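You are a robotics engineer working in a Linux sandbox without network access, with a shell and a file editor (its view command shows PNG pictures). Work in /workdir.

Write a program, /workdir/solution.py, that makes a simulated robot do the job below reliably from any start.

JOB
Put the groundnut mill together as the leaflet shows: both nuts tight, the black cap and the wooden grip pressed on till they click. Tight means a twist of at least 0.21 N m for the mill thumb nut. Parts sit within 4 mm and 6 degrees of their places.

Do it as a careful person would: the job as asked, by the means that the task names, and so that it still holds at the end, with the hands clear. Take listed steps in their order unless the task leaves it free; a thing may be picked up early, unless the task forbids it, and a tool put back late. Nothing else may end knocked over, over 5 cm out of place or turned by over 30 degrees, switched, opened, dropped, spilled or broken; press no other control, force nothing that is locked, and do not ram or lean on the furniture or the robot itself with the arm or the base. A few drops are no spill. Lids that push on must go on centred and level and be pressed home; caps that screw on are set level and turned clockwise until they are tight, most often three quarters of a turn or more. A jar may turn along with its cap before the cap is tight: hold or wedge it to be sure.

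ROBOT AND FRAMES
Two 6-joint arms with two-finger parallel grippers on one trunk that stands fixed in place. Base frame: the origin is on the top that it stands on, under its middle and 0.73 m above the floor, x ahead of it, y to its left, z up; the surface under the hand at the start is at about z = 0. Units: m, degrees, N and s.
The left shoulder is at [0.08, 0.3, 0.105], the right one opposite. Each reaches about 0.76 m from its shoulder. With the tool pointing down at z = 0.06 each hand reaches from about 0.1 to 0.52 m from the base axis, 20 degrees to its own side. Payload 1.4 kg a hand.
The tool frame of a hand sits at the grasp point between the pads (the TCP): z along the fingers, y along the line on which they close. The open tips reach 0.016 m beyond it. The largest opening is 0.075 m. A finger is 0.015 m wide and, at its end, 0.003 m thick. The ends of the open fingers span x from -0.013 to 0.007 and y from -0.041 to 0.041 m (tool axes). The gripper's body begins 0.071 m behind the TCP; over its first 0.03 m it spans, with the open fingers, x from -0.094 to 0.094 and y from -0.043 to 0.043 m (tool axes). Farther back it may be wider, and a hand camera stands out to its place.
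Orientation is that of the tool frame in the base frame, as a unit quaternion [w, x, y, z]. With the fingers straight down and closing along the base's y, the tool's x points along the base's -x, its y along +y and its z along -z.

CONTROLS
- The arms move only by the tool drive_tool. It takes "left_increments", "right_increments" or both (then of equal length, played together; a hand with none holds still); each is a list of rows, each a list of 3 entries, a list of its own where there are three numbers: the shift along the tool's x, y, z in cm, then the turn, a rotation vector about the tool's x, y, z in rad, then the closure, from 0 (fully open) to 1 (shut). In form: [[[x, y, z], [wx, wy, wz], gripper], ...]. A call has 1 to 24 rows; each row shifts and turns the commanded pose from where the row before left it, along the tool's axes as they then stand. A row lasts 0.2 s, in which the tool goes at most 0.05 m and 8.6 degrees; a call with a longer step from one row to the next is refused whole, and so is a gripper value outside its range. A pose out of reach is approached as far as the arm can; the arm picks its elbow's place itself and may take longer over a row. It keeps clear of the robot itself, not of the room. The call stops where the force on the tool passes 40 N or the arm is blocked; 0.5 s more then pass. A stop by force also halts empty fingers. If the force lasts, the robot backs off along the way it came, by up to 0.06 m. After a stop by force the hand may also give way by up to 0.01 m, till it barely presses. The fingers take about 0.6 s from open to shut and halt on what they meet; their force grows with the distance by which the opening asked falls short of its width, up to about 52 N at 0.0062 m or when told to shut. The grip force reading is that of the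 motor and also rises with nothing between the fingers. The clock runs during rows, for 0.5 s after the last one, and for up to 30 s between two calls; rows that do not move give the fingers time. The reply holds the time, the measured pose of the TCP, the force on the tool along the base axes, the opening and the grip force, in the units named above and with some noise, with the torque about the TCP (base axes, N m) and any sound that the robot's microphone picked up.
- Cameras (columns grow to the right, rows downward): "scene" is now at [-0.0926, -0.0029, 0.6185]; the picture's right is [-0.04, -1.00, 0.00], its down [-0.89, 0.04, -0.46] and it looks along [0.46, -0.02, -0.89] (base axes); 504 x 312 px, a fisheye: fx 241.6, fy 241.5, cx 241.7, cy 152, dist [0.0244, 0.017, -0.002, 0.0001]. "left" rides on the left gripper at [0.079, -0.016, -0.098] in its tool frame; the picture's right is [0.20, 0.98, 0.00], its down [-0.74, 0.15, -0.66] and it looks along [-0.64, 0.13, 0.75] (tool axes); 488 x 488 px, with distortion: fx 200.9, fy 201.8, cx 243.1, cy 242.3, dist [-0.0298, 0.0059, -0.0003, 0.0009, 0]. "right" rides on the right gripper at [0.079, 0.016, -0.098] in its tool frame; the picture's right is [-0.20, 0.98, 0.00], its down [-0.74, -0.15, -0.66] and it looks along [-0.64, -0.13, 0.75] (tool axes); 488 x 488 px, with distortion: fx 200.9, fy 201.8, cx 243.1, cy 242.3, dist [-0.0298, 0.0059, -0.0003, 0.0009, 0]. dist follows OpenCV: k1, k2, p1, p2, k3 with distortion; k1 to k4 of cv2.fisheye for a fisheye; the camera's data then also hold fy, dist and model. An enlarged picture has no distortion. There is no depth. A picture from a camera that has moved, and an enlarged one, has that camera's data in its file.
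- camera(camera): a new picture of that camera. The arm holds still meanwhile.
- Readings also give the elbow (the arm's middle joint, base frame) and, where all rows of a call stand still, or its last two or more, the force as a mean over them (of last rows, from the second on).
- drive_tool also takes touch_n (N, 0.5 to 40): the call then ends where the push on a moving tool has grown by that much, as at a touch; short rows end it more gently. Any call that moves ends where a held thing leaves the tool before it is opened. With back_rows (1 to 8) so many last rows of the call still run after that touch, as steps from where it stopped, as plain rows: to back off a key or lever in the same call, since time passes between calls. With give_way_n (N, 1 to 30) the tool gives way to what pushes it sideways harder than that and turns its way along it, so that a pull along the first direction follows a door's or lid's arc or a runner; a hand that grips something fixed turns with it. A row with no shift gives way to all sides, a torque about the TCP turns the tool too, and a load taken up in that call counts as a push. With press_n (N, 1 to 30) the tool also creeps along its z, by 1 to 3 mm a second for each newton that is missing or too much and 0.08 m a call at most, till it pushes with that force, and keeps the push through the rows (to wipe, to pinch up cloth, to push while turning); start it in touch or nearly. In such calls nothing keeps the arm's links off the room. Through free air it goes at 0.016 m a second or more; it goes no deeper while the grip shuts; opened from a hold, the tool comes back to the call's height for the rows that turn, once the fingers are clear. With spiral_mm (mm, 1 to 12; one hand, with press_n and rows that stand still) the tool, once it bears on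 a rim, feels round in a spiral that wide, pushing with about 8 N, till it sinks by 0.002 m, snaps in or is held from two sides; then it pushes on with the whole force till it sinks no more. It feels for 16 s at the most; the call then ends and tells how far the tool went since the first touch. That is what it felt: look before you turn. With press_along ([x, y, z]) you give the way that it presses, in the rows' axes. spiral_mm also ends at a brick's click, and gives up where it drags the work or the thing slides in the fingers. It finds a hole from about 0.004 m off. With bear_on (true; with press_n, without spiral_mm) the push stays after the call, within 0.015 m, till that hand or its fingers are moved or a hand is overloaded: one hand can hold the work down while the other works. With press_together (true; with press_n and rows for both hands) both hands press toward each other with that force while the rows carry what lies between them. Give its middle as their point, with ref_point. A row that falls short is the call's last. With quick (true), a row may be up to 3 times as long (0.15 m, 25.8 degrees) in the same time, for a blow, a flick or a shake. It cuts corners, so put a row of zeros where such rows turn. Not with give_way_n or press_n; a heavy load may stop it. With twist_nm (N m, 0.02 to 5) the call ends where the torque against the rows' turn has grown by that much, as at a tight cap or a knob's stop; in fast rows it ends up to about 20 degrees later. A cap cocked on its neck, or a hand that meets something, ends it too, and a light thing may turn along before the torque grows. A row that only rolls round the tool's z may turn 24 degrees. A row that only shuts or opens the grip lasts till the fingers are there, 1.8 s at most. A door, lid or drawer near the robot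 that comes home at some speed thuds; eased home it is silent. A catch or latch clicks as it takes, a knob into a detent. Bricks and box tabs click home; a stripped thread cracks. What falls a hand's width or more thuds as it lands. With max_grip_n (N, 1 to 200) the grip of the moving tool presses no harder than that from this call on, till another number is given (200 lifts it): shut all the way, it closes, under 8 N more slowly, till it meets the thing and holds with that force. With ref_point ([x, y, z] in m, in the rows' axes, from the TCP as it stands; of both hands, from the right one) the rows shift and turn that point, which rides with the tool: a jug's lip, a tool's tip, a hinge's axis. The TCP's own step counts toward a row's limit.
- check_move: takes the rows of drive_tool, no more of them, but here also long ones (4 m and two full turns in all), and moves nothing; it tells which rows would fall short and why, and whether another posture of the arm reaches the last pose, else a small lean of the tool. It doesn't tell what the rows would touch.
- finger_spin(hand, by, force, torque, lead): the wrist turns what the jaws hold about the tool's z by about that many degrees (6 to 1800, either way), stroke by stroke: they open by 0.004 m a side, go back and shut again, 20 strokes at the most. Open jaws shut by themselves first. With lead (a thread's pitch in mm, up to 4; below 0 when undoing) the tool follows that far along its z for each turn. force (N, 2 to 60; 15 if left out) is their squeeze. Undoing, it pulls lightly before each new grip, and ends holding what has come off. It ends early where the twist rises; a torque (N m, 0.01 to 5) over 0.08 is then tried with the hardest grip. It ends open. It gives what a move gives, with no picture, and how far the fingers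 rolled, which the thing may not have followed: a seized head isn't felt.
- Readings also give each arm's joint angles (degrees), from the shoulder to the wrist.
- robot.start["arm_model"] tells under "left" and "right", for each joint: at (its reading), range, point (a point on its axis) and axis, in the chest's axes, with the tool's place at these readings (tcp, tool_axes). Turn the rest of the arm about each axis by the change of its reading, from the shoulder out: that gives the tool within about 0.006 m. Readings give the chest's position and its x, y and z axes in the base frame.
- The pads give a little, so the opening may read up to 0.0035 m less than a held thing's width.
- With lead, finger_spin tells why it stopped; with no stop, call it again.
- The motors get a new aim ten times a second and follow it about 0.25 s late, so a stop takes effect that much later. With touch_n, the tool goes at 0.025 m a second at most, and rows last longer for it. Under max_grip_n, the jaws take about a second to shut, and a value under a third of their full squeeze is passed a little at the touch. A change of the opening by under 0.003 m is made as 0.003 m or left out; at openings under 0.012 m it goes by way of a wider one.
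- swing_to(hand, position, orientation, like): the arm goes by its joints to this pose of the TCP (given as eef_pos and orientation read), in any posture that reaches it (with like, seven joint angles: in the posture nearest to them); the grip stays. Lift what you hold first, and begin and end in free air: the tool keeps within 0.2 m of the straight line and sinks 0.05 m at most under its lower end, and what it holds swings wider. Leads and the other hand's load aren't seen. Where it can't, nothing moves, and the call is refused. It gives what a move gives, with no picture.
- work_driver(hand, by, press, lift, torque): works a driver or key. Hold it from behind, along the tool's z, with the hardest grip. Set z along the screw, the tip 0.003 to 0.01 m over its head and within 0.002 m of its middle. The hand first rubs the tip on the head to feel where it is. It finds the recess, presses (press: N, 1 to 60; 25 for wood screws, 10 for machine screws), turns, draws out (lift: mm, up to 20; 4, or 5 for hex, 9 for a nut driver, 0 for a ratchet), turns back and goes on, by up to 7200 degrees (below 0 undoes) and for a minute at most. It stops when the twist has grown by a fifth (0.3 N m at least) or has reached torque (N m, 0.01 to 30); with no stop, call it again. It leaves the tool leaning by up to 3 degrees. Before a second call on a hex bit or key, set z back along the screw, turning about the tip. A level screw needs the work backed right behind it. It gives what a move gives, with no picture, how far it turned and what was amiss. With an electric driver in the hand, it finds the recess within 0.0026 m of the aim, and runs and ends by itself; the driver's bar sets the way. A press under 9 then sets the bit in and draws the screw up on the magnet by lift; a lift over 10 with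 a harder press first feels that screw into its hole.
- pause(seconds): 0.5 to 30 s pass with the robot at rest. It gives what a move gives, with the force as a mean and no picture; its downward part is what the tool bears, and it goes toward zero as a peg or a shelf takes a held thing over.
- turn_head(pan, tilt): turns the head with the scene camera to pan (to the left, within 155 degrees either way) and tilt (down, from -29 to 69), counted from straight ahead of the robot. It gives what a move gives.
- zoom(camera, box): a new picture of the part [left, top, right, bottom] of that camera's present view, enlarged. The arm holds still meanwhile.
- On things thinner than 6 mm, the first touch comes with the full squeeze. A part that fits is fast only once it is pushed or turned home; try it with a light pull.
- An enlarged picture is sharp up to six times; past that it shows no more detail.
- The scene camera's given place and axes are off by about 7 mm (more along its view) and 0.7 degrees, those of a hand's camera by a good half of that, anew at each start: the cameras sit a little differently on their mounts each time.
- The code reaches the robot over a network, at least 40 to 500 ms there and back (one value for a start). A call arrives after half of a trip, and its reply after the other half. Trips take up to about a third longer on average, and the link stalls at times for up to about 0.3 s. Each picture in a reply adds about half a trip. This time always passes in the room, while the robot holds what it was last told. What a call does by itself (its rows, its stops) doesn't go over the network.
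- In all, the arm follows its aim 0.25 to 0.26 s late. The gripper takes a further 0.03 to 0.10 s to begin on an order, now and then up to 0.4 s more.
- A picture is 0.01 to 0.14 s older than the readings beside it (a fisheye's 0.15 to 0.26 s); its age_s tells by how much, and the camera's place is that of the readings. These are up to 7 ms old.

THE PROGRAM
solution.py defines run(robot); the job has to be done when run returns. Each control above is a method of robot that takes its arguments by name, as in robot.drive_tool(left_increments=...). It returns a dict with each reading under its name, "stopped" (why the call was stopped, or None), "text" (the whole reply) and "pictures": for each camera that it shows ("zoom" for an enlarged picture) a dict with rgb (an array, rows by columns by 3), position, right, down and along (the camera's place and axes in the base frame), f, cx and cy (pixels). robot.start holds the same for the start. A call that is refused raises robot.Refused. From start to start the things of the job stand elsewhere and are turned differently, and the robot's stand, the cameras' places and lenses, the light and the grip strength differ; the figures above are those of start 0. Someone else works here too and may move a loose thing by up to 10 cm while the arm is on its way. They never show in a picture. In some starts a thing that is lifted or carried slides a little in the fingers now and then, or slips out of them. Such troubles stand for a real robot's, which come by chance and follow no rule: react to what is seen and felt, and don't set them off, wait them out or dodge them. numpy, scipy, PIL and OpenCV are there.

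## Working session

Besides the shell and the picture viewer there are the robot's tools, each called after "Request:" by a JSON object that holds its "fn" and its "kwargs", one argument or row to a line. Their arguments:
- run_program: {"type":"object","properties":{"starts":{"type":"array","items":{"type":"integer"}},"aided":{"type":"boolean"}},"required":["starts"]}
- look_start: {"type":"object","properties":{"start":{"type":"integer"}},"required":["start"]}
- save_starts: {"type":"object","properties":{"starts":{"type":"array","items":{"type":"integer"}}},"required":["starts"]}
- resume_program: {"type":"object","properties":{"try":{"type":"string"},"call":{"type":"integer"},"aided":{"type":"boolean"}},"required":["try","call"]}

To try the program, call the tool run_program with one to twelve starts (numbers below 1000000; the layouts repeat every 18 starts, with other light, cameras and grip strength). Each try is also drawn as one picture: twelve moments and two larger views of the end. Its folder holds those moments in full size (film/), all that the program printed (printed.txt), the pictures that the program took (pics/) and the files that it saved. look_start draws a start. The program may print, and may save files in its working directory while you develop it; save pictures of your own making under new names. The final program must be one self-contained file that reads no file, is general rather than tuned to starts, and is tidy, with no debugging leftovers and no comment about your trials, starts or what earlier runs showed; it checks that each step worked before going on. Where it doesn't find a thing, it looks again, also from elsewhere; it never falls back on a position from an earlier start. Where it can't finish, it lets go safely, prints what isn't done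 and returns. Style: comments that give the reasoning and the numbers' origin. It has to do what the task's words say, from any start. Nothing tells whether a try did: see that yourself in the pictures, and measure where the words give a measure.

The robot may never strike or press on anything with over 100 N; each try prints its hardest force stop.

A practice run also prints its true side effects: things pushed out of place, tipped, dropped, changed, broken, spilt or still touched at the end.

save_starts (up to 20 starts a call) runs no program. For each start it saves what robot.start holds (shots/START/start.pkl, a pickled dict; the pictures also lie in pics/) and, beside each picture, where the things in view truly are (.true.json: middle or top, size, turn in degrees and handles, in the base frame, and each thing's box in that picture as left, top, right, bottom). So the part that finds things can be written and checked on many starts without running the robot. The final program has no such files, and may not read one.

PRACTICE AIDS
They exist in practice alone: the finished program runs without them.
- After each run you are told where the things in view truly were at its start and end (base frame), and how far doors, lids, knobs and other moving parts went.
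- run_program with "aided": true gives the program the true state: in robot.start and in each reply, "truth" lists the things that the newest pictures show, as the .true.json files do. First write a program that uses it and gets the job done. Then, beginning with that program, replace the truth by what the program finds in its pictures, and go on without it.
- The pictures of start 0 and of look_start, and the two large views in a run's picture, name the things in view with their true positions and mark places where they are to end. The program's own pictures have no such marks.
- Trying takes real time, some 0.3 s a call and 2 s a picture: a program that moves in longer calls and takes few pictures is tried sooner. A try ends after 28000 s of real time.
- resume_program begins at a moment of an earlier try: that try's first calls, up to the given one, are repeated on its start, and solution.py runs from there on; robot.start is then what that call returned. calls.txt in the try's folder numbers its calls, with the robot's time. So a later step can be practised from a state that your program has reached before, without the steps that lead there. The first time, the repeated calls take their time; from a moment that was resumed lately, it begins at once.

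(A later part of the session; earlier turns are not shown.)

```bash
cd /workdir; for s in 2 3 4 8 10 14 16; do echo "== $s"; grep -aE "TAKE|TROUBLE|RISE|LOWERED|HEX|SWIVEL" runs/033_start$s/log.txt | sed 's/  */ /g; s/TRUE.*//; s/merit//' | cut -c1-110 | awk '/TAKE/{printf "\n%s", $0; next} {sub(/^\[[0-9]*\]/,""); printf " |%s", $0}' | cut -c1-260; echo; done
```

```text
== 2

[14] === TAKE bowl left  0.42 at [536.17 314.56 17. ] head 0 tilt 22 -> head -30 tilt 22 pt [ 0. 0. 18.] twist | LOWERED True -1.6 | RISE bowl 0.6 
[40] === TAKE spindle right  0.95 at [ 465.72 -217. 99.47] head 12 tilt 34 -> head 50 tilt 34 pt [ 0. 0. 125.] | LOWERED True -2.0 | RISE spindle -2.2 
[83] === TAKE lower burr left  0.94 at [ 221.49 -100.87 7.49] head -70 tilt 34 -> head -40 tilt 34 pt [0. 0. 9 | LOWERED True -1.9 | RISE lower burr -1.1 
[114] === TAKE upper burr left  0.90 at [127.79 31.21 10.49] head -100 tilt 34 -> head -40 tilt 34 pt [0. 0. 9 | LOWERED True -3.1 | RISE upper burr 0.2 
[147] === TAKE worm left  0.58 at [401.78 235.19 16.98] head -40 tilt 34 -> head -10 tilt 34 pt [ 0. 0. 22.] t | LOWERED True -12.2 | RISE worm 0.0 
[180] === TAKE hopper left  0.84 at [224.07 254.31 26.02] head 33 tilt 38 -> head -54 tilt 38 pt [-28.51 39.24 | LOWERED True -0.9 | RISE hopper -0.1 
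[208] === TAKE bridge right  0.49 at [241.41 100.83 6.98] head 100 tilt 39 -> head 66 tilt 39 pt [0. 0. 8.] tw | LOWERED True -1.4 | RISE bridge 0.1 
[253] === TAKE nut left  0.98 at [479.87 215.67 9.5 ] head -10 tilt 28 -> head -20 tilt 28 pt [ 0. 0. 13.] twi | LOWERED True -1.0 | RISE nut 6.1  | SWIVEL left 98 30 | RISE nut 6.3  | RISE nut -0.7 
[374] === TAKE nut right  0.98 at [296.53 -44.75 9.49] head 50 tilt 28 -> head 40 tilt 28 pt [ 0. 0. 13.] twis | LOWERED True -0.5 | RISE nut 6.5  | SWIVEL right 91 30 | RISE nut 6.8  | RISE nut -0.8 
[627] === TAKE collar left  0.46 at [ 486.49 -106.28 14.99] head -10 tilt 43 -> head -70 tilt 43 pt [ 0. 0. 19 | LOWERED True -2.7 | RISE collar 0.9  | HEX 9 [407, 72, 124] yaw -52 tilt 0
[657] === TAKE crank right  0.57 at [514.55 27.14 20.48] head 58 tilt 34 -> head 50 tilt 34 pt [94. 0. 29.] tw | TROUBLE the fingers closed to 22 mm on the crank
[672] === TAKE crank right  0.57 at [514.55 27.14 20.48] head 60 tilt 34 -> head 50 tilt 34 pt [94. 0. 29.] tw | TROUBLE the fingers closed to 0 mm on the crank
[685] === TAKE crank right  0.57 at [514.55 27.14 20.48] head 59 tilt 34 -> head 50 tilt 34 pt [94. 0. 29.] tw | LOWERED True -1.4 | RISE crank -0.4 
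[742] === TAKE cap left  0.76 at [ 296.98 -133.71 10. ] head -60 tilt 39 -> head -0 tilt 39 pt [ 0. 0. 11.] tw | LOWERED True 0.0 | RISE cap 0.9 
[778] === TAKE grip left  0.38 at [ 87.08 -143.08 13.42] head -179 tilt 11 -> head -20 tilt 90 pt [ 0. 0. 20.] | TROUBLE the left hand's camera does not make out the stand | LOWERED True -2.6 | RISE grip 3.8  | TROUBLE the crank and its grip do not show | TROU

== 3

[14] === TAKE bowl left  0.42 at [482.49 336.74 17.02] head 0 tilt 22 -> head -30 tilt 22 pt [ 0. 0. 18.] twis | LOWERED True -1.2 | RISE bowl 0.6 
[40] === TAKE spindle right  0.95 at [499.63 -85.64 99.45] head 25 tilt 55 -> head 50 tilt 55 pt [ 0. 0. 145.] | LOWERED True -0.8 | RISE spindle -0.2 
[108] === TAKE lower burr left  0.94 at [323.59 -56.15 7.48] head -50 tilt 34 -> head -20 tilt 34 pt [0. 0. 9. | LOWERED True -1.3 | RISE lower burr -1.0 
[138] === TAKE upper burr left  0.94 at [195.06 -21.26 10.49] head -70 tilt 34 -> head -20 tilt 34 pt [0. 0. 9 | LOWERED True -1.7 | RISE upper burr -0.0 
[167] === TAKE worm left  0.38 at [292.52 111.69 16.99] head -40 tilt 28 -> head -10 tilt 28 pt [ 0. 0. 22.] t | LOWERED True -2.1 | RISE worm -0.6 
[201] === TAKE hopper left  0.93 at [305.9 363.01 26. ] head 25 tilt 32 -> head -66 tilt 32 pt [-19.73 44.31 4 | LOWERED True -0.3 | RISE hopper -0.2 
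[229] === TAKE bridge right  0.33 at [233.01 213.27 7. ] head 113 tilt 48 -> head 66 tilt 48 pt [0. 0. 8.] twi | LOWERED True -1.8 | RISE bridge 0.9 
[291] === TAKE nut left  0.95 at [ 375.95 -191.02 9.5 ] head -60 tilt 34 -> head -20 tilt 34 pt [ 0. 0. 13.] t | LOWERED True -1.2 | RISE nut 7.4  | SWIVEL left 119 30 | RISE nut 7.1  | RISE nut -0.4 
[395] === TAKE nut right  0.95 at [ 578.19 -200.13 9.5 ] head 10 tilt 34 -> head 50 tilt 34 pt [ 0. 0. 13.] tw | LOWERED True -0.7 | RISE nut 7.3  | SWIVEL left 98 30 | RISE nut 7.8  | RISE nut -0.1 
[509] === TAKE collar left  0.60 at [ 418.53 -103.74 14.99] head -30 tilt 28 -> head -40 tilt 28 pt [ 0. 0. 19 | LOWERED True -1.9 | RISE collar 0.1  | HEX 52 [404, 120, 124] yaw -67 tilt 1
[532] === TAKE crank left  0.68 at [527.45 48.83 20.5 ] head -67 tilt 28 -> head 10 tilt 28 pt [94. 0. 29.] tw
[553] === TAKE crank left  0.47 at [260. 50. 20.5] head -130 tilt 34 -> head -10 tilt 34 pt [94. 0. 29.] twist | LOWERED True -1.6 | RISE crank 1.7 
[585] === TAKE cap left  0.77 at [ 425.81 -201.57 10.01] head -50 tilt 43 -> head -30 tilt 43 pt [ 0. 0. 11.]  | LOWERED True -0.4 | RISE cap 0.9 
[622] === TAKE grip right  0.83 at [ 501.12 -204.82 13.41] head 83 tilt 19 -> head 20 tilt 106 pt [ 0. 0. 20.]

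== 4

[14] === TAKE bowl left  0.40 at [416.08 242.59 17.01] head -10 tilt 22 -> head -30 tilt 22 pt [ 0. 0. 18.] tw | LOWERED True 1.6 | RISE bowl 0.4 
[39] === TAKE spindle right  0.98 at [ 476.64 -180.31 99.48] head 12 tilt 28 -> head 50 tilt 28 pt [ 0. 0. 145 | LOWERED True -1.7 | RISE spindle 0.3 
[71] === TAKE lower burr left  0.92 at [ 307.29 -259.02 7.48] head -80 tilt 39 -> head -50 tilt 39 pt [0. 0. 9 | LOWERED True -2.6 | RISE lower burr -0.7 
[107] === TAKE upper burr right  0.95 at [ 399.05 -280.55 10.47] head -0 tilt 34 -> head 50 tilt 34 pt [0. 0.  | LOWERED True -0.6 | RISE upper burr -0.4 
[136] === TAKE worm left  0.71 at [235.22 -95.72 16.99] head -70 tilt 28 -> head -50 tilt 28 pt [ 0. 0. 22.] t | TROUBLE the worm is not where it was
[149] === TAKE worm left  0.71 at [209.54 -30.68 17. ] head -100 tilt 28 -> head -50 tilt 28 pt [ 0. 0. 22.] t | LOWERED True -1.9 | RISE worm -0.5 
[181] === TAKE hopper left  0.88 at [250.38 252.42 26.01] head 15 tilt 32 -> head -78 tilt 32 pt [-10.08 47.44 | TROUBLE the hopper has slipped out of the fingers
[199] === TAKE hopper right  0.86 at [254.2 297.56 25.98] head 118 tilt 42 -> head 42 tilt 42 pt [36.04 32.45  | LOWERED True -1.0 | RISE hopper -0.3 
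[225] === TAKE bridge right  0.55 at [167.85 134.63 7. ] head 133 tilt 28 -> head 66 tilt 28 pt [0. 0. 8.] twi | LOWERED True -1.5 | RISE bridge 0.1 
[281] === TAKE nut right  0.88 at [ 365.44 -128.85 9.5 ] head 50 tilt 43 -> head 50 tilt 43 pt [ 0. 0. 13.] tw | LOWERED True -0.8 | RISE nut 7.7  | SWIVEL left 126 30 | RISE nut 6.8  | RISE nut -0.4 
[372] === TAKE nut left  0.96 at [247.86 -2.93 9.5 ] head -80 tilt 28 -> head -50 tilt 28 pt [ 0. 0. 13.] twis | LOWERED True -0.8 | RISE nut 6.8  | SWIVEL right 119 30 | RISE nut 7.2  | RISE nut -0.3 
[483] === TAKE collar right  0.54 at [ 77.69 -38.31 15. ] head 150 tilt 39 -> head 50 tilt 39 pt [ 0. 0. 19.]  | TROUBLE the right hand was stopped: it was out of reach
[489] === TAKE collar right  0.54 at [ 77.69 -38.31 15. ] head 150 tilt 39 -> head 50 tilt 39 pt [ 0. 0. 19.]  | TROUBLE the fingers did not get to the collar: it was out of reach
[497] === TAKE collar right  0.52 at [ 77.69 -38.31 15. ] head 150 tilt 43 -> head 50 tilt 43 pt [ 0. 0. 19.]  | TROUBLE the fingers did not get to the collar: it was out of reach
[504] === TAKE collar right  0.52 at [ 77.69 -38.31 15. ] head 150 tilt 43 -> head 50 tilt 43 pt [ 0. 0. 19.]  | TROUBLE the fingers did not get to the collar: it was out of reach
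[511] === TAKE collar right  0.54 at [ 77.69 -38.31 15. ] head 150 tilt 39 -> head 50 tilt 39 pt [ 0. 0. 19.]  | TROUBLE the fingers did not get to the collar: it was out of reach
[520] === TAKE collar right  0.54 at [ 77.69 -38.31 15. ] head 150 tilt 39 -> head 50 tilt 39 pt [ 0. 0. 19.]  | TROUBLE the fingers did not get to the collar: it was out of reach
[527] === TAKE collar right  0.52 at [ 77.69 -38.31 15. ] head 150 tilt 43 -> head 50 tilt 43 pt [ 0. 0. 19.]  | TROUBLE the fingers did not get to the collar: it was out of reach
[533] === TAKE collar right  0.54 at [ 77.69 -38.31 15. ] head 150 tilt 39 -> head 50 tilt 39 pt [ 0. 0. 19.]  | TROUBLE the right hand was stopped: it was out of reach
 log('=== TAKE', part.name, m.arm.side, ' %.2f' % m.merit, 'at', part.middle * 1000, f(T), '->', f(Z), 'pt', m

== 8

[14] === TAKE worm left  0.98 at [506.81 45.09 16.96] head -20 tilt 22 -> head -60 tilt 22 pt [ 0. 0. 22.] twi
[39] === TAKE bowl left  0.42 at [492.14 286.53 17. ] head 0 tilt 22 -> head -30 tilt 22 pt [ 0. 0. 18.] twist | LOWERED True -1.5 | RISE bowl 0.4 
[72] === TAKE spindle right  0.95 at [ 533.96 -115.35 99.47] head 24 tilt 55 -> head 50 tilt 55 pt [ 0. 0. 145 | TROUBLE the spindle does not go on | LOWERED True 0.5 | RISE spindle -0.4 
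[191] === TAKE lower burr right  0.87 at [207.13 108.4 7.48] head 50 tilt 43 -> head 60 tilt 43 pt [0. 0. 9.]  | LOWERED True -0.5 | RISE lower burr -1.4 
[232] === TAKE upper burr left  0.94 at [ 213.51 -146.67 10.49] head -70 tilt 34 -> head -40 tilt 34 pt [0. 0. | LOWERED True -2.1 | RISE upper burr 0.3 
[270] === TAKE worm right  0.49 at [290. -70. 17.] head 50 tilt 43 -> head 60 tilt 43 pt [ 0. 0. 22.] twist 0  | LOWERED True -5.2 | RISE worm -0.6 
[302] === TAKE hopper left  0.48 at [227.97 272.41 26.01] head 46 tilt 38 -> head -102 tilt 38 pt [10.08 47.44 | LOWERED True -0.4 | RISE hopper 0.1 
[331] === TAKE bridge right  0.94 at [229.31 -9.85 6.97] head 45 tilt 22 -> head 24 tilt 22 pt [0. 0. 8.] twis
[352] === TAKE bridge left  0.63 at [230. -10. 7.] head 24 tilt 39 -> head -66 tilt 39 pt [0. 0. 8.] twist 0 S | LOWERED True -1.6 | RISE bridge 0.5 
[397] === TAKE nut left  0.96 at [446.68 -86.83 9.49] head -30 tilt 28 -> head -30 tilt 28 pt [ 0. 0. 13.] twi | LOWERED True -0.5 | RISE nut 6.7  | SWIVEL left 119 30 | RISE nut 6.8  | RISE nut -0.4 
[486] === TAKE nut right  0.98 at [ 424.22 -182.62 9.5 ] head 20 tilt 28 -> head 40 tilt 28 pt [ 0. 0. 13.] tw | LOWERED True -1.3 | RISE nut 5.9  | SWIVEL left 77 30 | RISE nut 7.5  | RISE nut -0.2 
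[615] === TAKE collar left  0.50 at [ 367.84 -197.53 14.99] head -60 tilt 39 -> head -60 tilt 39 pt [ 0. 0. 19 | LOWERED True -0.4 | RISE collar 1.3  | HEX 54 [405, 70, 124] yaw -66 tilt 0
[654] === TAKE crank left  0.61 at [555.74 92.07 20.49] head -64 tilt 34 -> head -66 tilt 34 pt [0. 0. 8.] twi | TROUBLE a move would leave the arm's reach | TROUBLE a pose is out of the left arm's reach | TROUBLE a pose is out of the left arm's reach | TROUBL

== 10

[14] === TAKE bowl left  0.42 at [462.73 531.84 17. ] head 30 tilt 22 -> head -10 tilt 22 pt [ 0. 0. 18.] twis | LOWERED True 1.1 | RISE bowl 0.2 
[39] === TAKE spindle left  0.94 at [523.34 28.07 99.49] head -30 tilt 55 -> head 0 tilt 55 pt [ 0. 0. 125.] t | LOWERED True 1.8 | RISE spindle 0.2 
[76] === TAKE lower burr left  0.70 at [232.27 158.33 7.49] head 50 tilt 28 -> head 0 tilt 28 pt [0. 0. 9.] tw | LOWERED True -2.3 | RISE lower burr -0.7 
[104] === TAKE upper burr right  1.33 at [205.6 248.31 10.48] head 80 tilt 34 -> head 50 tilt 34 pt [0. 0. 9.] | TROUBLE the upper burr is not where it was
[118] === TAKE upper burr right  1.27 at [141.88 232.59 10.48] head 100 tilt 39 -> head 30 tilt 39 pt [0. 0. 9 | TROUBLE the right arm was stopped on its way: it was out of reach
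[121] === TAKE upper burr right  1.27 at [141.88 232.59 10.48] head 100 tilt 39 -> head 30 tilt 39 pt [0. 0. 9 | TROUBLE the right arm was stopped on its way: it was out of reach
[123] === TAKE upper burr right  1.27 at [141.88 232.59 10.48] head 100 tilt 39 -> head 30 tilt 39 pt [0. 0. 9 | TROUBLE the right arm was stopped on its way: it was out of reach
[125] === TAKE upper burr right  1.27 at [141.88 232.59 10.48] head 100 tilt 39 -> head 30 tilt 39 pt [0. 0. 9 | TROUBLE the right arm was stopped on its way: it was out of reach
[127] === TAKE upper burr right  1.27 at [141.88 232.59 10.48] head 100 tilt 39 -> head 30 tilt 39 pt [0. 0. 9 | TROUBLE the right arm was stopped on its way: it was out of reach
[129] === TAKE upper burr right  1.27 at [141.88 232.59 10.48] head 100 tilt 39 -> head 30 tilt 39 pt [0. 0. 9 | TROUBLE the right arm was stopped on its way: it was out of reach
[131] === TAKE upper burr right  1.27 at [141.88 232.59 10.48] head 100 tilt 39 -> head 30 tilt 39 pt [0. 0. 9 | TROUBLE the right arm was stopped on its way: it was out of reach
 log('=== TAKE', part.name, m.arm.side, ' %.2f' % m.merit, 'at', part.middle * 1000, f(T), '->', f(Z), 'pt', m

== 14

[14] === TAKE bowl left  0.42 at [389.17 520.36 16.99] head 30 tilt 22 -> head -10 tilt 22 pt [ 0. 0. 18.] twi | LOWERED True -0.9 | RISE bowl 0.3 
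[54] === TAKE spindle left  0.95 at [507.92 31.41 99.46] head -36 tilt 55 -> head -10 tilt 55 pt [ 0. 0. 145.] | LOWERED True -0.6 | RISE spindle 0.3 
[100] === TAKE lower burr right  0.80 at [160.54 297.43 7.49] head 110 tilt 43 -> head 70 tilt 43 pt [0. 0. 9. | TROUBLE the right hand was stopped: it was out of reach
[107] === TAKE lower burr right  1.29 at [160.54 297.43 7.49] head 90 tilt 39 -> head 60 tilt 39 pt [0. 0. 9.] | TROUBLE the right arm was stopped on its way: it was out of reach
[109] === TAKE lower burr right  1.30 at [160.54 297.43 7.49] head 80 tilt 39 -> head 50 tilt 39 pt [0. 0. 9.] | TROUBLE the right arm was stopped on its way: it was out of reach
[111] === TAKE lower burr right  1.30 at [160.54 297.43 7.49] head 80 tilt 39 -> head 50 tilt 39 pt [0. 0. 9.] | TROUBLE the right arm was stopped on its way: it was out of reach
[113] === TAKE lower burr right  1.30 at [160.54 297.43 7.49] head 80 tilt 39 -> head 50 tilt 39 pt [0. 0. 9.] | TROUBLE the right arm was stopped on its way: it was out of reach
[115] === TAKE lower burr right  1.30 at [160.54 297.43 7.49] head 80 tilt 39 -> head 50 tilt 39 pt [0. 0. 9.] | TROUBLE the right arm was stopped on its way: it was out of reach
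[117] === TAKE lower burr right  1.30 at [160.54 297.43 7.49] head 80 tilt 39 -> head 50 tilt 39 pt [0. 0. 9.] | TROUBLE the right arm was stopped on its way: it was out of reach
[119] === TAKE lower burr right  1.30 at [160.54 297.43 7.49] head 80 tilt 39 -> head 50 tilt 39 pt [0. 0. 9.] | TROUBLE the right arm was stopped on its way: it was out of reach
 log('=== TAKE', part.name, m.arm.side, ' %.2f' % m.merit, 'at', part.middle * 1000, f(T), '->', f(Z), 'pt', m

== 16

[14] === TAKE bowl left  0.42 at [421.12 497.32 17. ] head 30 tilt 22 -> head -10 tilt 22 pt [ 0. 0. 18.] twis | LOWERED True 0.9 | RISE bowl 0.4 
[49] === TAKE spindle left  0.98 at [441.45 57.56 99.47] head -29 tilt 28 -> head 0 tilt 28 pt [ 0. 0. 125.] t | LOWERED True -1.7 | RISE spindle 0.3 
[78] === TAKE lower burr left  0.80 at [187.7 102.46 7.49] head 40 tilt 28 -> head 0 tilt 28 pt [0. 0. 9.] twi | LOWERED True 0.2 | RISE lower burr -1.2 
[103] === TAKE upper burr left  0.95 at [298.81 87.12 10.49] head -40 tilt 34 -> head 0 tilt 34 pt [0. 0. 9.]  | LOWERED True -1.9 | RISE upper burr 0.1 
[140] === TAKE worm right  1.00 at [178.49 269.18 16.99] head 80 tilt 39 -> head 50 tilt 39 pt [ 0. 0. 22.] tw | TROUBLE the right arm was stopped on its way: it was out of reach
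[145] === TAKE worm right  1.00 at [178.49 269.18 16.99] head 80 tilt 39 -> head 50 tilt 39 pt [ 0. 0. 22.] tw | TROUBLE the fingers did not get to the worm: it was out of reach
[151] === TAKE worm right  1.00 at [178.49 269.18 16.99] head 80 tilt 39 -> head 50 tilt 39 pt [ 0. 0. 22.] tw
[172] === TAKE worm left  0.68 at [350. 20. 17.] head -40 tilt 28 -> head -10 tilt 28 pt [ 0. 0. 22.] twist 0  | LOWERED True -1.4 | RISE worm -0.1 
[210] === TAKE hopper left  1.19 at [212.51 486.12 25.97] head 37 tilt 42 -> head -120 tilt 42 pt [-42. 24.25 
[234] === TAKE hopper left  0.91 at [ 140. -130. 26.] head -60 tilt 38 -> head 30 tilt 38 pt [42. 24.25 40. ]  | LOWERED True -0.3 | RISE hopper -0.1 
[261] === TAKE bridge left  0.03 at [300.56 266.29 6.97] head -56 tilt 48 -> head -66 tilt 48 pt [0. 0. 8.] tw | LOWERED True -1.7 | RISE bridge -0.2 
[305] === TAKE nut right  1.37 at [203.54 217.41 9.49] head 80 tilt 28 -> head 50 tilt 28 pt [ 0. 0. 13.] twis
[328] === TAKE nut left  0.98 at [350. 20. 9.5] head -40 tilt 28 -> head 10 tilt 28 pt [ 0. 0. 13.] twist 0 SE | LOWERED True -1.0 | RISE nut 5.9  | SWIVEL left 112 30 | RISE nut 6.1  | RISE nut -0.8 
[433] === TAKE nut left  0.98 at [404.42 -49.05 9.5 ] head -40 tilt 22 -> head -10 tilt 22 pt [ 0. 0. 13.] twi | LOWERED True -1.6 | RISE nut 6.7  | SWIVEL left 112 30 | RISE nut 7.0  | RISE nut -0.6 
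[521] === TAKE collar left  0.54 at [538.13 129.73 14.99] head 10 tilt 28 -> head 10 tilt 28 pt [ 0. 0. 19.] t | LOWERED True -0.3 | RISE collar 0.2  | HEX 16 [404, 271, 124] yaw -45 tilt 0
[551] === TAKE crank left  0.36 at [532.61 308.61 20.49] head -71 tilt 50 -> head -70 tilt 50 pt [94. 0. 29.]  | TROUBLE the left hand's camera does not make out the stand | TROUBLE the left hand's camera does not make out the stand
[594] === TAKE crank left  0.36 at [532.61 308.61 20.49] head -71 tilt 50 -> head -70 tilt 50 pt [94. 0. 29.]  | TROUBLE the left hand's camera does not make out the stand | TROUBLE the left hand's camera does not make out the stand
[642] === TAKE crank left  0.36 at [532.61 308.61 20.49] head -71 tilt 50 -> head -70 tilt 50 pt [94. 0. 29.]  | TROUBLE the left hand's camera does not make out the stand | TROUBLE the left hand's camera does not make out the stand
[684] === TAKE crank left  0.36 at [532.61 308.61 20.49] head -71 tilt 50 -> head -70 tilt 50 pt [94. 0. 29.]  | TROUBLE the left hand's camera does not make out the stand | TROUBLE the left hand's camera does not make out the stand
```

```bash
cd /workdir; W=200 dev/lg 033_start2 657 742 'get_bearings|travel|   sag|learn' | cut -c1-150
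```

```text
[657] HEX 9 [407, 72, 124] yaw -52 tilt 0
[657] #### saved 10 cpu 90
[657] === TAKE crank right merit 0.57 at [514.55 27.14 20.48] head 58 tilt 34 -> head 50 tilt 34 pt [94. 0. 29.] twist -21 SEAT
[658] drive l 22 [297.1 299.3 532. ] F [1 2 4] M [-0.01 0.08 -0.05] o 75.0 g 0 
[659] drive r 24 [526.4 1.9 113.5] F [2 0 3] M [-0.02 -0.07 -0.08] o 25.8 g 0 
[660] sight crank sup 0.60 d [-3.4 1.25 -3.92] r [-0.16 -0.04 1.72]
[661] drive r 5 [523.2 1.7 79.3] F [-2 -2 -2] M [-0.07 0.06 -0.1 ] o 25.8 g 0 
[662] drive r 2 [523.6 1. 81. ] F [ 6 4 -1] M [-0.07 -0.01 -0.09] o 25.8 g 0 
[663] sight crank sup 0.55 d [ 0.45 -0.58 2.02] r [ 0.26 -0.22 -0.03]
[664] drive r 4 {'touch_n': 25} [520.5 -1.5 54.8] F [6 3 0] M [-0.1 0.02 -0.02] o 25.8 g 0 
[665] sight crank sup 0.56 d [ 0.45 0.02 -0.87] r [ 0.34 -0.46 0.13]
[666] drive r 2 [523. -1.5 54.6] F [-9 -4 0] M [-0.06 0. 0. ] o 25.8 g 0 
[667] drive r 2 [525.6 0.9 53.2] F [-9 -4 0] M [-0.01 -0.06 -0.02] o 25.8 g 0 
[668] drive r 2 [521.6 -1.3 47.2] F [6 3 2] M [-0.06 0. -0.01] o 25.8 g 0 
[669] drive r 2 [521.9 -1.2 48.3] F [7 4 0] M [-0.06 0.04 -0.02] o 25.8 g 0 
[670] drive r 1 [520.7 -1.5 48.5] F [9 5 0] M [-0.1 0.01 0. ] o 22.1 g 56 
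[670] TROUBLE the fingers closed to 22 mm on the crank
[671] drive r 1 [520.8 -1.6 48.8] F [ 9 5 -1] M [-0.04 0.04 0.02] o 34.2 g 0 
[672] drive r 4 [519.2 -2.8 75.3] F [ 0 0 -3] M [-0.05 -0.11 0.03] o 34.2 g 0 
[672] === TAKE crank right merit 0.57 at [514.55 27.14 20.48] head 60 tilt 34 -> head 50 tilt 34 pt [94. 0. 29.] twist -21 SEAT
[673] drive r 6 [525.8 -1.2 110.5] F [-10 -5 -3] M [ 0.03 -0.07 -0.04] o 26.3 g 0 
[674] sight crank sup 0.62 d [-3.07 -1.48 -4.03] r [-0.17 0. -0.91]
[675] drive r 4 [523.1 -3.3 77.9] F [9 5 1] M [0. 0.11 0.09] o 26.3 g 0 
[676] drive r 2 [523.9 -2.4 80.6] F [ 0 1 -4] M [ 0.01 -0.01 0.09] o 26.3 g 0 
[677] sight crank sup 0.56 d [-0.65 0.62 2.26] r [ 0.16 -0.27 0.06]
[678] drive r 4 {'touch_n': 25} [522.4 -3.6 57.9] F [5 3 2] M [-0.06 0.08 -0.01] o 26.3 g 0 
[679] sight crank sup 0.59 d [-0.37 1.12 -1.42] r [ 0.32 -0.49 0.36]
[680] drive r 2 [519.8 -0.6 48.7] F [8 4 0] M [-0.09 0.04 -0.06] o 26.3 g 0 
[681] drive r 2 [522.4 -0.5 51.4] F [-3 -1 -3] M [-0.1 -0.06 -0.01] o 26.3 g 0 
[682] drive r 2 [521.4 -0.7 50.5] F [8 4 0] M [-0.1 -0.01 -0.02] o 26.3 g 0 
[683] drive r 1 [520.3 0.8 49.9] F [8 4 0] M [0. 0.06 0. ] o 0.0 g 41 
[683] TROUBLE the fingers closed to 0 mm on the crank
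[684] drive r 1 [522.8 1. 52.7] F [-4 -2 -3] M [ 0. -0.12 0. ] o 12.0 g 0 
[685] drive r 5 [518.9 -1. 89.8] F [-1 -1 -4] M [ 0.01 -0.07 -0.01] o 12.0 g 0 
[685] === TAKE crank right merit 0.57 at [514.55 27.14 20.48] head 59 tilt 34 -> head 50 tilt 34 pt [94. 0. 29.] twist -21 SEAT
[686] drive r 6 [525. -3.4 110. ] F [-9 -6 -3] M [ 0.07 0.01 -0.03] o 26.0 g 0 
[687] sight crank sup 0.36 d [-16.73 -23.42 -4.58] r [-0.98 0.59 1.7 ]
[687] sight crank sup 0.22 d [-13.23 -20.01 -17.36] r [-0.38 0.15 0.09]
[687] sight crank sup 0.35 d [-15.59 -23.38 -3.1 ] r [-3.65 2.03 -0.44]
[687] sight crank sup 0.56 d [ -7.89 -22.92 -3.84] r [-0.29 0.06 0.16]
[688] drive r 5 [510.5 -23.5 78.6] F [8 4 1] M [0.04 0.1 0.04] o 26.0 g 0 
[689] drive r 2 [510.5 -23.5 81.1] F [8 4 1] M [-0.03 0.06 0.09] o 26.0 g 0 
[690] sight crank sup 0.56 d [-0.47 0.31 1.41] r [ 0.17 -0.18 -0.01]
[691] drive r 4 {'touch_n': 25} [509.3 -26.7 54.8] F [2 2 2] M [ 0. 0.07 -0.05] o 26.0 g 0 
[692] sight crank sup 0.59 d [ 0.16 1.33 -1.32] r [ 0.39 -0.88 0.5 ]
[693] drive r 2 [508.5 -22.9 50.5] F [2 2 2] M [-0.07 0.05 -0.07] o 26.0 g 0 
[694] drive r 1 [509. -22.4 50.4] F [5 3 4] M [-0.18 0.16 -0.08] o 7.0 g 56 
[695] drive r 7 [506. -25.5 102.6] F [ 0 0 -5] M [ 0.01 -0.06 -0.07] o 7.0 g 56 
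[696] see_hold crank sup 0.58 d [ 0.37 -0.27 -1.81] r [ 0.17 -0.21 -1.43]
[697] drive r 23 [366.9 -1.9 285.7] F [5 6 6] M [-0.12 0.09 0.04] o 7.0 g 56 
[698] see_hold crank sup 0.67 d [-0.1 0.1 -0.12] r [0.25 0.26 0.16]
[698] OBS crank [ 3.52 2.49 235.17] lean [ 0.17 -0.4 ] yaw -112.2 TRUE [392, 30, 256] yaw -113 tilt 2
[699] drive r 3 [364.3 -5. 271.1] F [3 5 4] M [-0.03 0.1 0. ] o 7.0 g 56 
[700] drive r 2 [364.9 -4.6 271.7] F [-2 -1 -4] M [-0.06 0.11 0.02] o 7.0 g 56 
[701] see_hold crank sup 0.66 d [ 0.01 0.15 -0. ] r [ 0.2 -0.18 -0.14]
[701] see_lean peg sup 0.46 d [-0.04 0.01 -0.07] r [ 0.26 -0.6 -0. ]
[701] PEG [-1.84 -0.78 -0.08]
[701] OBS crank [ 2.05 -0.08 220.82] lean [-0.66 0.47] yaw -110.9 TRUE [389, 27, 241] yaw -112 tilt 1
[702] drive r 2 [362.4 -3.3 270.8] F [5 6 4] M [-0.18 -0.03 0.01] o 7.0 g 56 
[703] drive r 2 [361.4 -3.7 269.2] F [6 6 5] M [-0.17 0.01 0.02] o 7.0 g 56 
[704] see_hold crank sup 0.66 d [-0.09 -0.3 -0.25] r [-0.59 0.73 0.49]
[704] see_lean peg sup 0.52 d [-0.03 0.02 -0.03] r [-0.26 -0.64 0. ]
[704] PEG [-1.97 0.8 -0.04]
[704] OBS crank [ 0.24 -1.88 218.66] lean [ 0.9 -0.54] yaw -111.9 TRUE [387, 27, 239] yaw -113 tilt 2
[705] drive r 2 [362. -1.9 274.6] F [ 0 -2 -2] M [-0.06 0.05 0.03] o 7.0 g 56 
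[706] drive r 2 [361.8 -1.8 271.5] F [-3 -5 -6] M [0. 0.07 0.03] o 7.0 g 56 
[707] see_hold crank sup 0.66 d [-0.03 0.05 0.16] r [ 0.07 -0.15 -0.13]
[707] see_lean peg sup 0.44 d [-0.04 0.01 -0.04] r [ 0.05 -0.54 -0. ]
[707] PEG [-1.66 -0.14 -0.05]
[707] OBS crank [ -0.03 1.79 222.08] lean [-0.26 -0.26] yaw -111.2 TRUE [387, 29, 242] yaw -112 tilt 1
[708] drive r 2 [361.7 -2.5 268.2] F [ 0 -1 -3] M [0.01 0.07 0.03] o 7.0 g 56 
[709] drive r 2 [362.5 -2.2 271.3] F [-5 -4 -7] M [0.04 0.02 0.04] o 7.0 g 56 
[710] drive r 2 [362.5 -2.4 270.8] F [2 1 2] M [0. 0.05 0.02] o 7.0 g 56 
[711] drive r 2 [361.6 -2.2 268.1] F [4 4 5] M [-0.02 0.13 0.02] o 7.0 g 56 
[712] see_hold crank sup 0.67 d [-0.01 0.02 0.04] r [-0. -0.11 0.01]
[712] see_lean peg sup 0.40 d [-0.04 0. -0.05] r [ 0.19 -0.48 -0. ]
[712] PEG [-1.49 -0.56 -0.06]
[712] OBS crank [ -1.03 1.56 217.1 ] lean [0.02 0.22] yaw -110.9 TRUE [387, 29, 238] yaw -112 tilt 1
[713] drive r 2 [362.9 -3.2 269.3] F [ 0 0 -5] M [0.02 0.09 0.04] o 7.0 g 56 
[714] drive r 2 [362.6 -3.8 270.8] F [4 4 0] M [0. 0.05 0.04] o 7.0 g 56 
[715] drive r 2 [361.8 -3.8 270.6] F [5 6 5] M [-0.02 0.07 0.04] o 7.0 g 56 
[716] drive r 2 [362.3 -3.5 271.3] F [-2 -2 -4] M [-0.01 0.07 -0.03] o 7.0 g 56 
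[717] see_hold crank sup 0.66 d [-0.02 -0.03 0.16] r [-0.06 -0.07 -0.07]
[717] see_lean peg sup 0.47 d [-0.04 0.02 -0.05] r [-0.24 -0.77 0. ]
[717] PEG [-2.35 0.73 -0.07]
[717] OBS crank [ 0.17 -0.21 221.1 ] lean [-0.59 -0.09] yaw -111.0 TRUE [387, 28, 242] yaw -112 tilt 1
[718] drive r 4 [363.5 -2. 266.3] F [-4 -2 -2] M [0.03 0.01 0. ] o 7.0 g 57 
[719] see_hold crank sup 0.66 d [-0.01 0.06 0.02] r [-0.11 -0.27 0. ]
[719] see_lean peg sup 0.36 d [-0.03 0.01 -0.03] r [ 0.1 -0.27 0. ]
[719] PEG [-0.86 -0.28 -0.03]
[719] OBS crank [ -0.29 1.97 217.07] lean [-0.61 -0.14] yaw -110.9 TRUE [388, 29, 237] yaw -112 tilt 1
[720] drive r 3 [364.2 -1.8 272.1] F [-1 -1 -6] M [ 0.05 -0.03 -0.01] o 7.0 g 56 
[721] see_hold crank sup 0.67 d [-0.02 -0.05 0.01] r [-0.01 0.03 -0. ]
[721] see_lean peg sup 0.39 d [-0.02 0.01 0. ] r [-0.08 -0.23 -0. ]
[721] PEG [-0.72 0.24 -0. ]
[721] OBS crank [ 0.69 2.59 222.3 ] lean [-0.98 -0.53] yaw -111.0 TRUE [389, 30, 242] yaw -112 tilt 1
[722] drive r 2 [359.8 -7.7 269.9] F [-1 -1 -2] M [ 0. -0.08 0.04] o 7.0 g 56 
[723] drive r 2 [364.7 -3.3 271. ] F [-5 -6 -7] M [-0.14 0.05 0.01] o 7.0 g 56 
[724] drive r 2 [365.3 -2.3 270.7] F [-5 -6 -7] M [-0.12 0.08 0.03] o 7.0 g 56 
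[725] drive r 2 [364.9 -2.1 271.2] F [2 3 4] M [-0.11 0.03 0.06] o 7.0 g 56 
[726] see_hold crank sup 0.67 d [-0.02 -0.1 -0.04] r [-0.23 0.28 0.13]
[726] see_lean peg sup 0.50 d [-0.04 0.02 -0.05] r [-0.15 -0.73 0. ]
[726] PEG [-2.22 0.48 -0.07]
[726] OBS crank [ 2.98 0.5 220.49] lean [0.71 0.15] yaw -111.5 TRUE [390, 29, 241] yaw -112 tilt 2
[727] drive r 2 [362.4 -3. 268.8] F [-2 -1 -5] M [-0.13 0.04 -0.02] o 7.0 g 56 
[728] drive r 2 [361.1 -2. 270.3] F [5 4 2] M [-0.05 0.08 0.03] o 7.0 g 56 
[729] drive r 2 [361.4 -1.8 270.2] F [6 5 5] M [-0.11 0.09 -0.01] o 7.0 g 56 
[730] see_hold crank sup 0.65 d [-0.03 -0.04 -0.02] r [-0.07 0.15 0.09]
[730] see_lean peg sup 0.45 d [-0.05 0.02 -0.05] r [-0.26 -0.85 -0. ]
[730] PEG [-2.6 0.79 -0.07]
[730] OBS crank [ 0.58 0.31 219.25] lean [ 0.41 -0.25] yaw -111.3 TRUE [387, 29, 240] yaw -112 tilt 2
[731] drive r 4 [362.5 0.3 265.3] F [-3 -4 -4] M [0.03 0.03 0.07] o 7.0 g 56 
[732] see_hold crank sup 0.67 d [ 0.1 0.14 -0.07] r [ 0.25 -0.31 -0.27]
[732] see_lean peg sup 0.38 d [-0.03 0. -0.03] r [ 0.25 -0.3 0. ]
[732] PEG [-0.92 -0.74 -0.04]
[732] OBS crank [ -0.28 3.37 214.69] lean [-0.13 0.38] yaw -111.3 TRUE [388, 30, 236] yaw -112 tilt 1
[733] drive r 4 [362.2 0.1 261.2] F [ 0 -2 -2] M [-0.06 0.05 -0.01] o 7.0 g 56 
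[734] see_hold crank sup 0.65 d [-0.02 -0.01 -0. ] r [-0.02 0.09 0.09]
[734] see_lean peg sup 0.45 d [-0.04 0. -0.06] r [-0.01 -0.72 0. ]
[734] PEG [-2.21 0.02 -0.07]
[734] OBS crank [ 0.84 1.79 210.05] lean [0.3 0.79] yaw -111.2 TRUE [388, 30, 231] yaw -112 tilt 2
[735] drive r 5 {'touch_n': 12} [362.2 -0.7 241.6] F [6 6 5] M [-0.09 0.01 -0.05] o 7.0 g 56 
[736] see_hold crank sup 0.61 d [ 0.21 0.03 -0.22] r [ 0.15 -0.09 0.08]
[736] OBS crank [ -0.41 1.78 190.59] lean [-0.6 0.12] yaw -111.8 TRUE [388, 30, 211] yaw -113 tilt 1
[736] LOWERED True -1.4
[737] drive r 7 [400.2 -11.8 245.9] F [-6 -3 -7] M [ 0.04 -0.09 -0.16] o 7.0 g 56 
[738] see_hold crank sup 0.63 d [-0.2 0.02 0.26] r [ 0.05 -0.02 -0.06]
[738] OBS crank [ -0.62 1.13 196.4 ] lean [-0.21 -0.53] yaw -89.6 TRUE [406, 25, 216] yaw -90 tilt 1
[739] drive r 1 [398.4 -12.7 244.8] F [2 2 3] M [ 0. -0.05 -0.09] o 26.0 g 0 
[740] drive r 5 [398.4 -13.8 283.1] F [-8 -6 -7] M [ 0.03 -0.07 -0.07] o 26.0 g 0 
[741] drive r 11 [351.5 37.1 274.6] F [6 5 5] M [ 0.07 -0.03 0.02] o 26.0 g 0 
[742] RISE crank -0.4 TRUE [405, 24, 207] yaw -91 tilt 5
[742] #### saved 11 cpu 112
[742] === TAKE cap left merit 0.76 at [ 296.98 -133.71 10. ] head -60 tilt 39 -> head -0 tilt 39 pt [ 0. 0. 11.] twist 0 SEAT
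```

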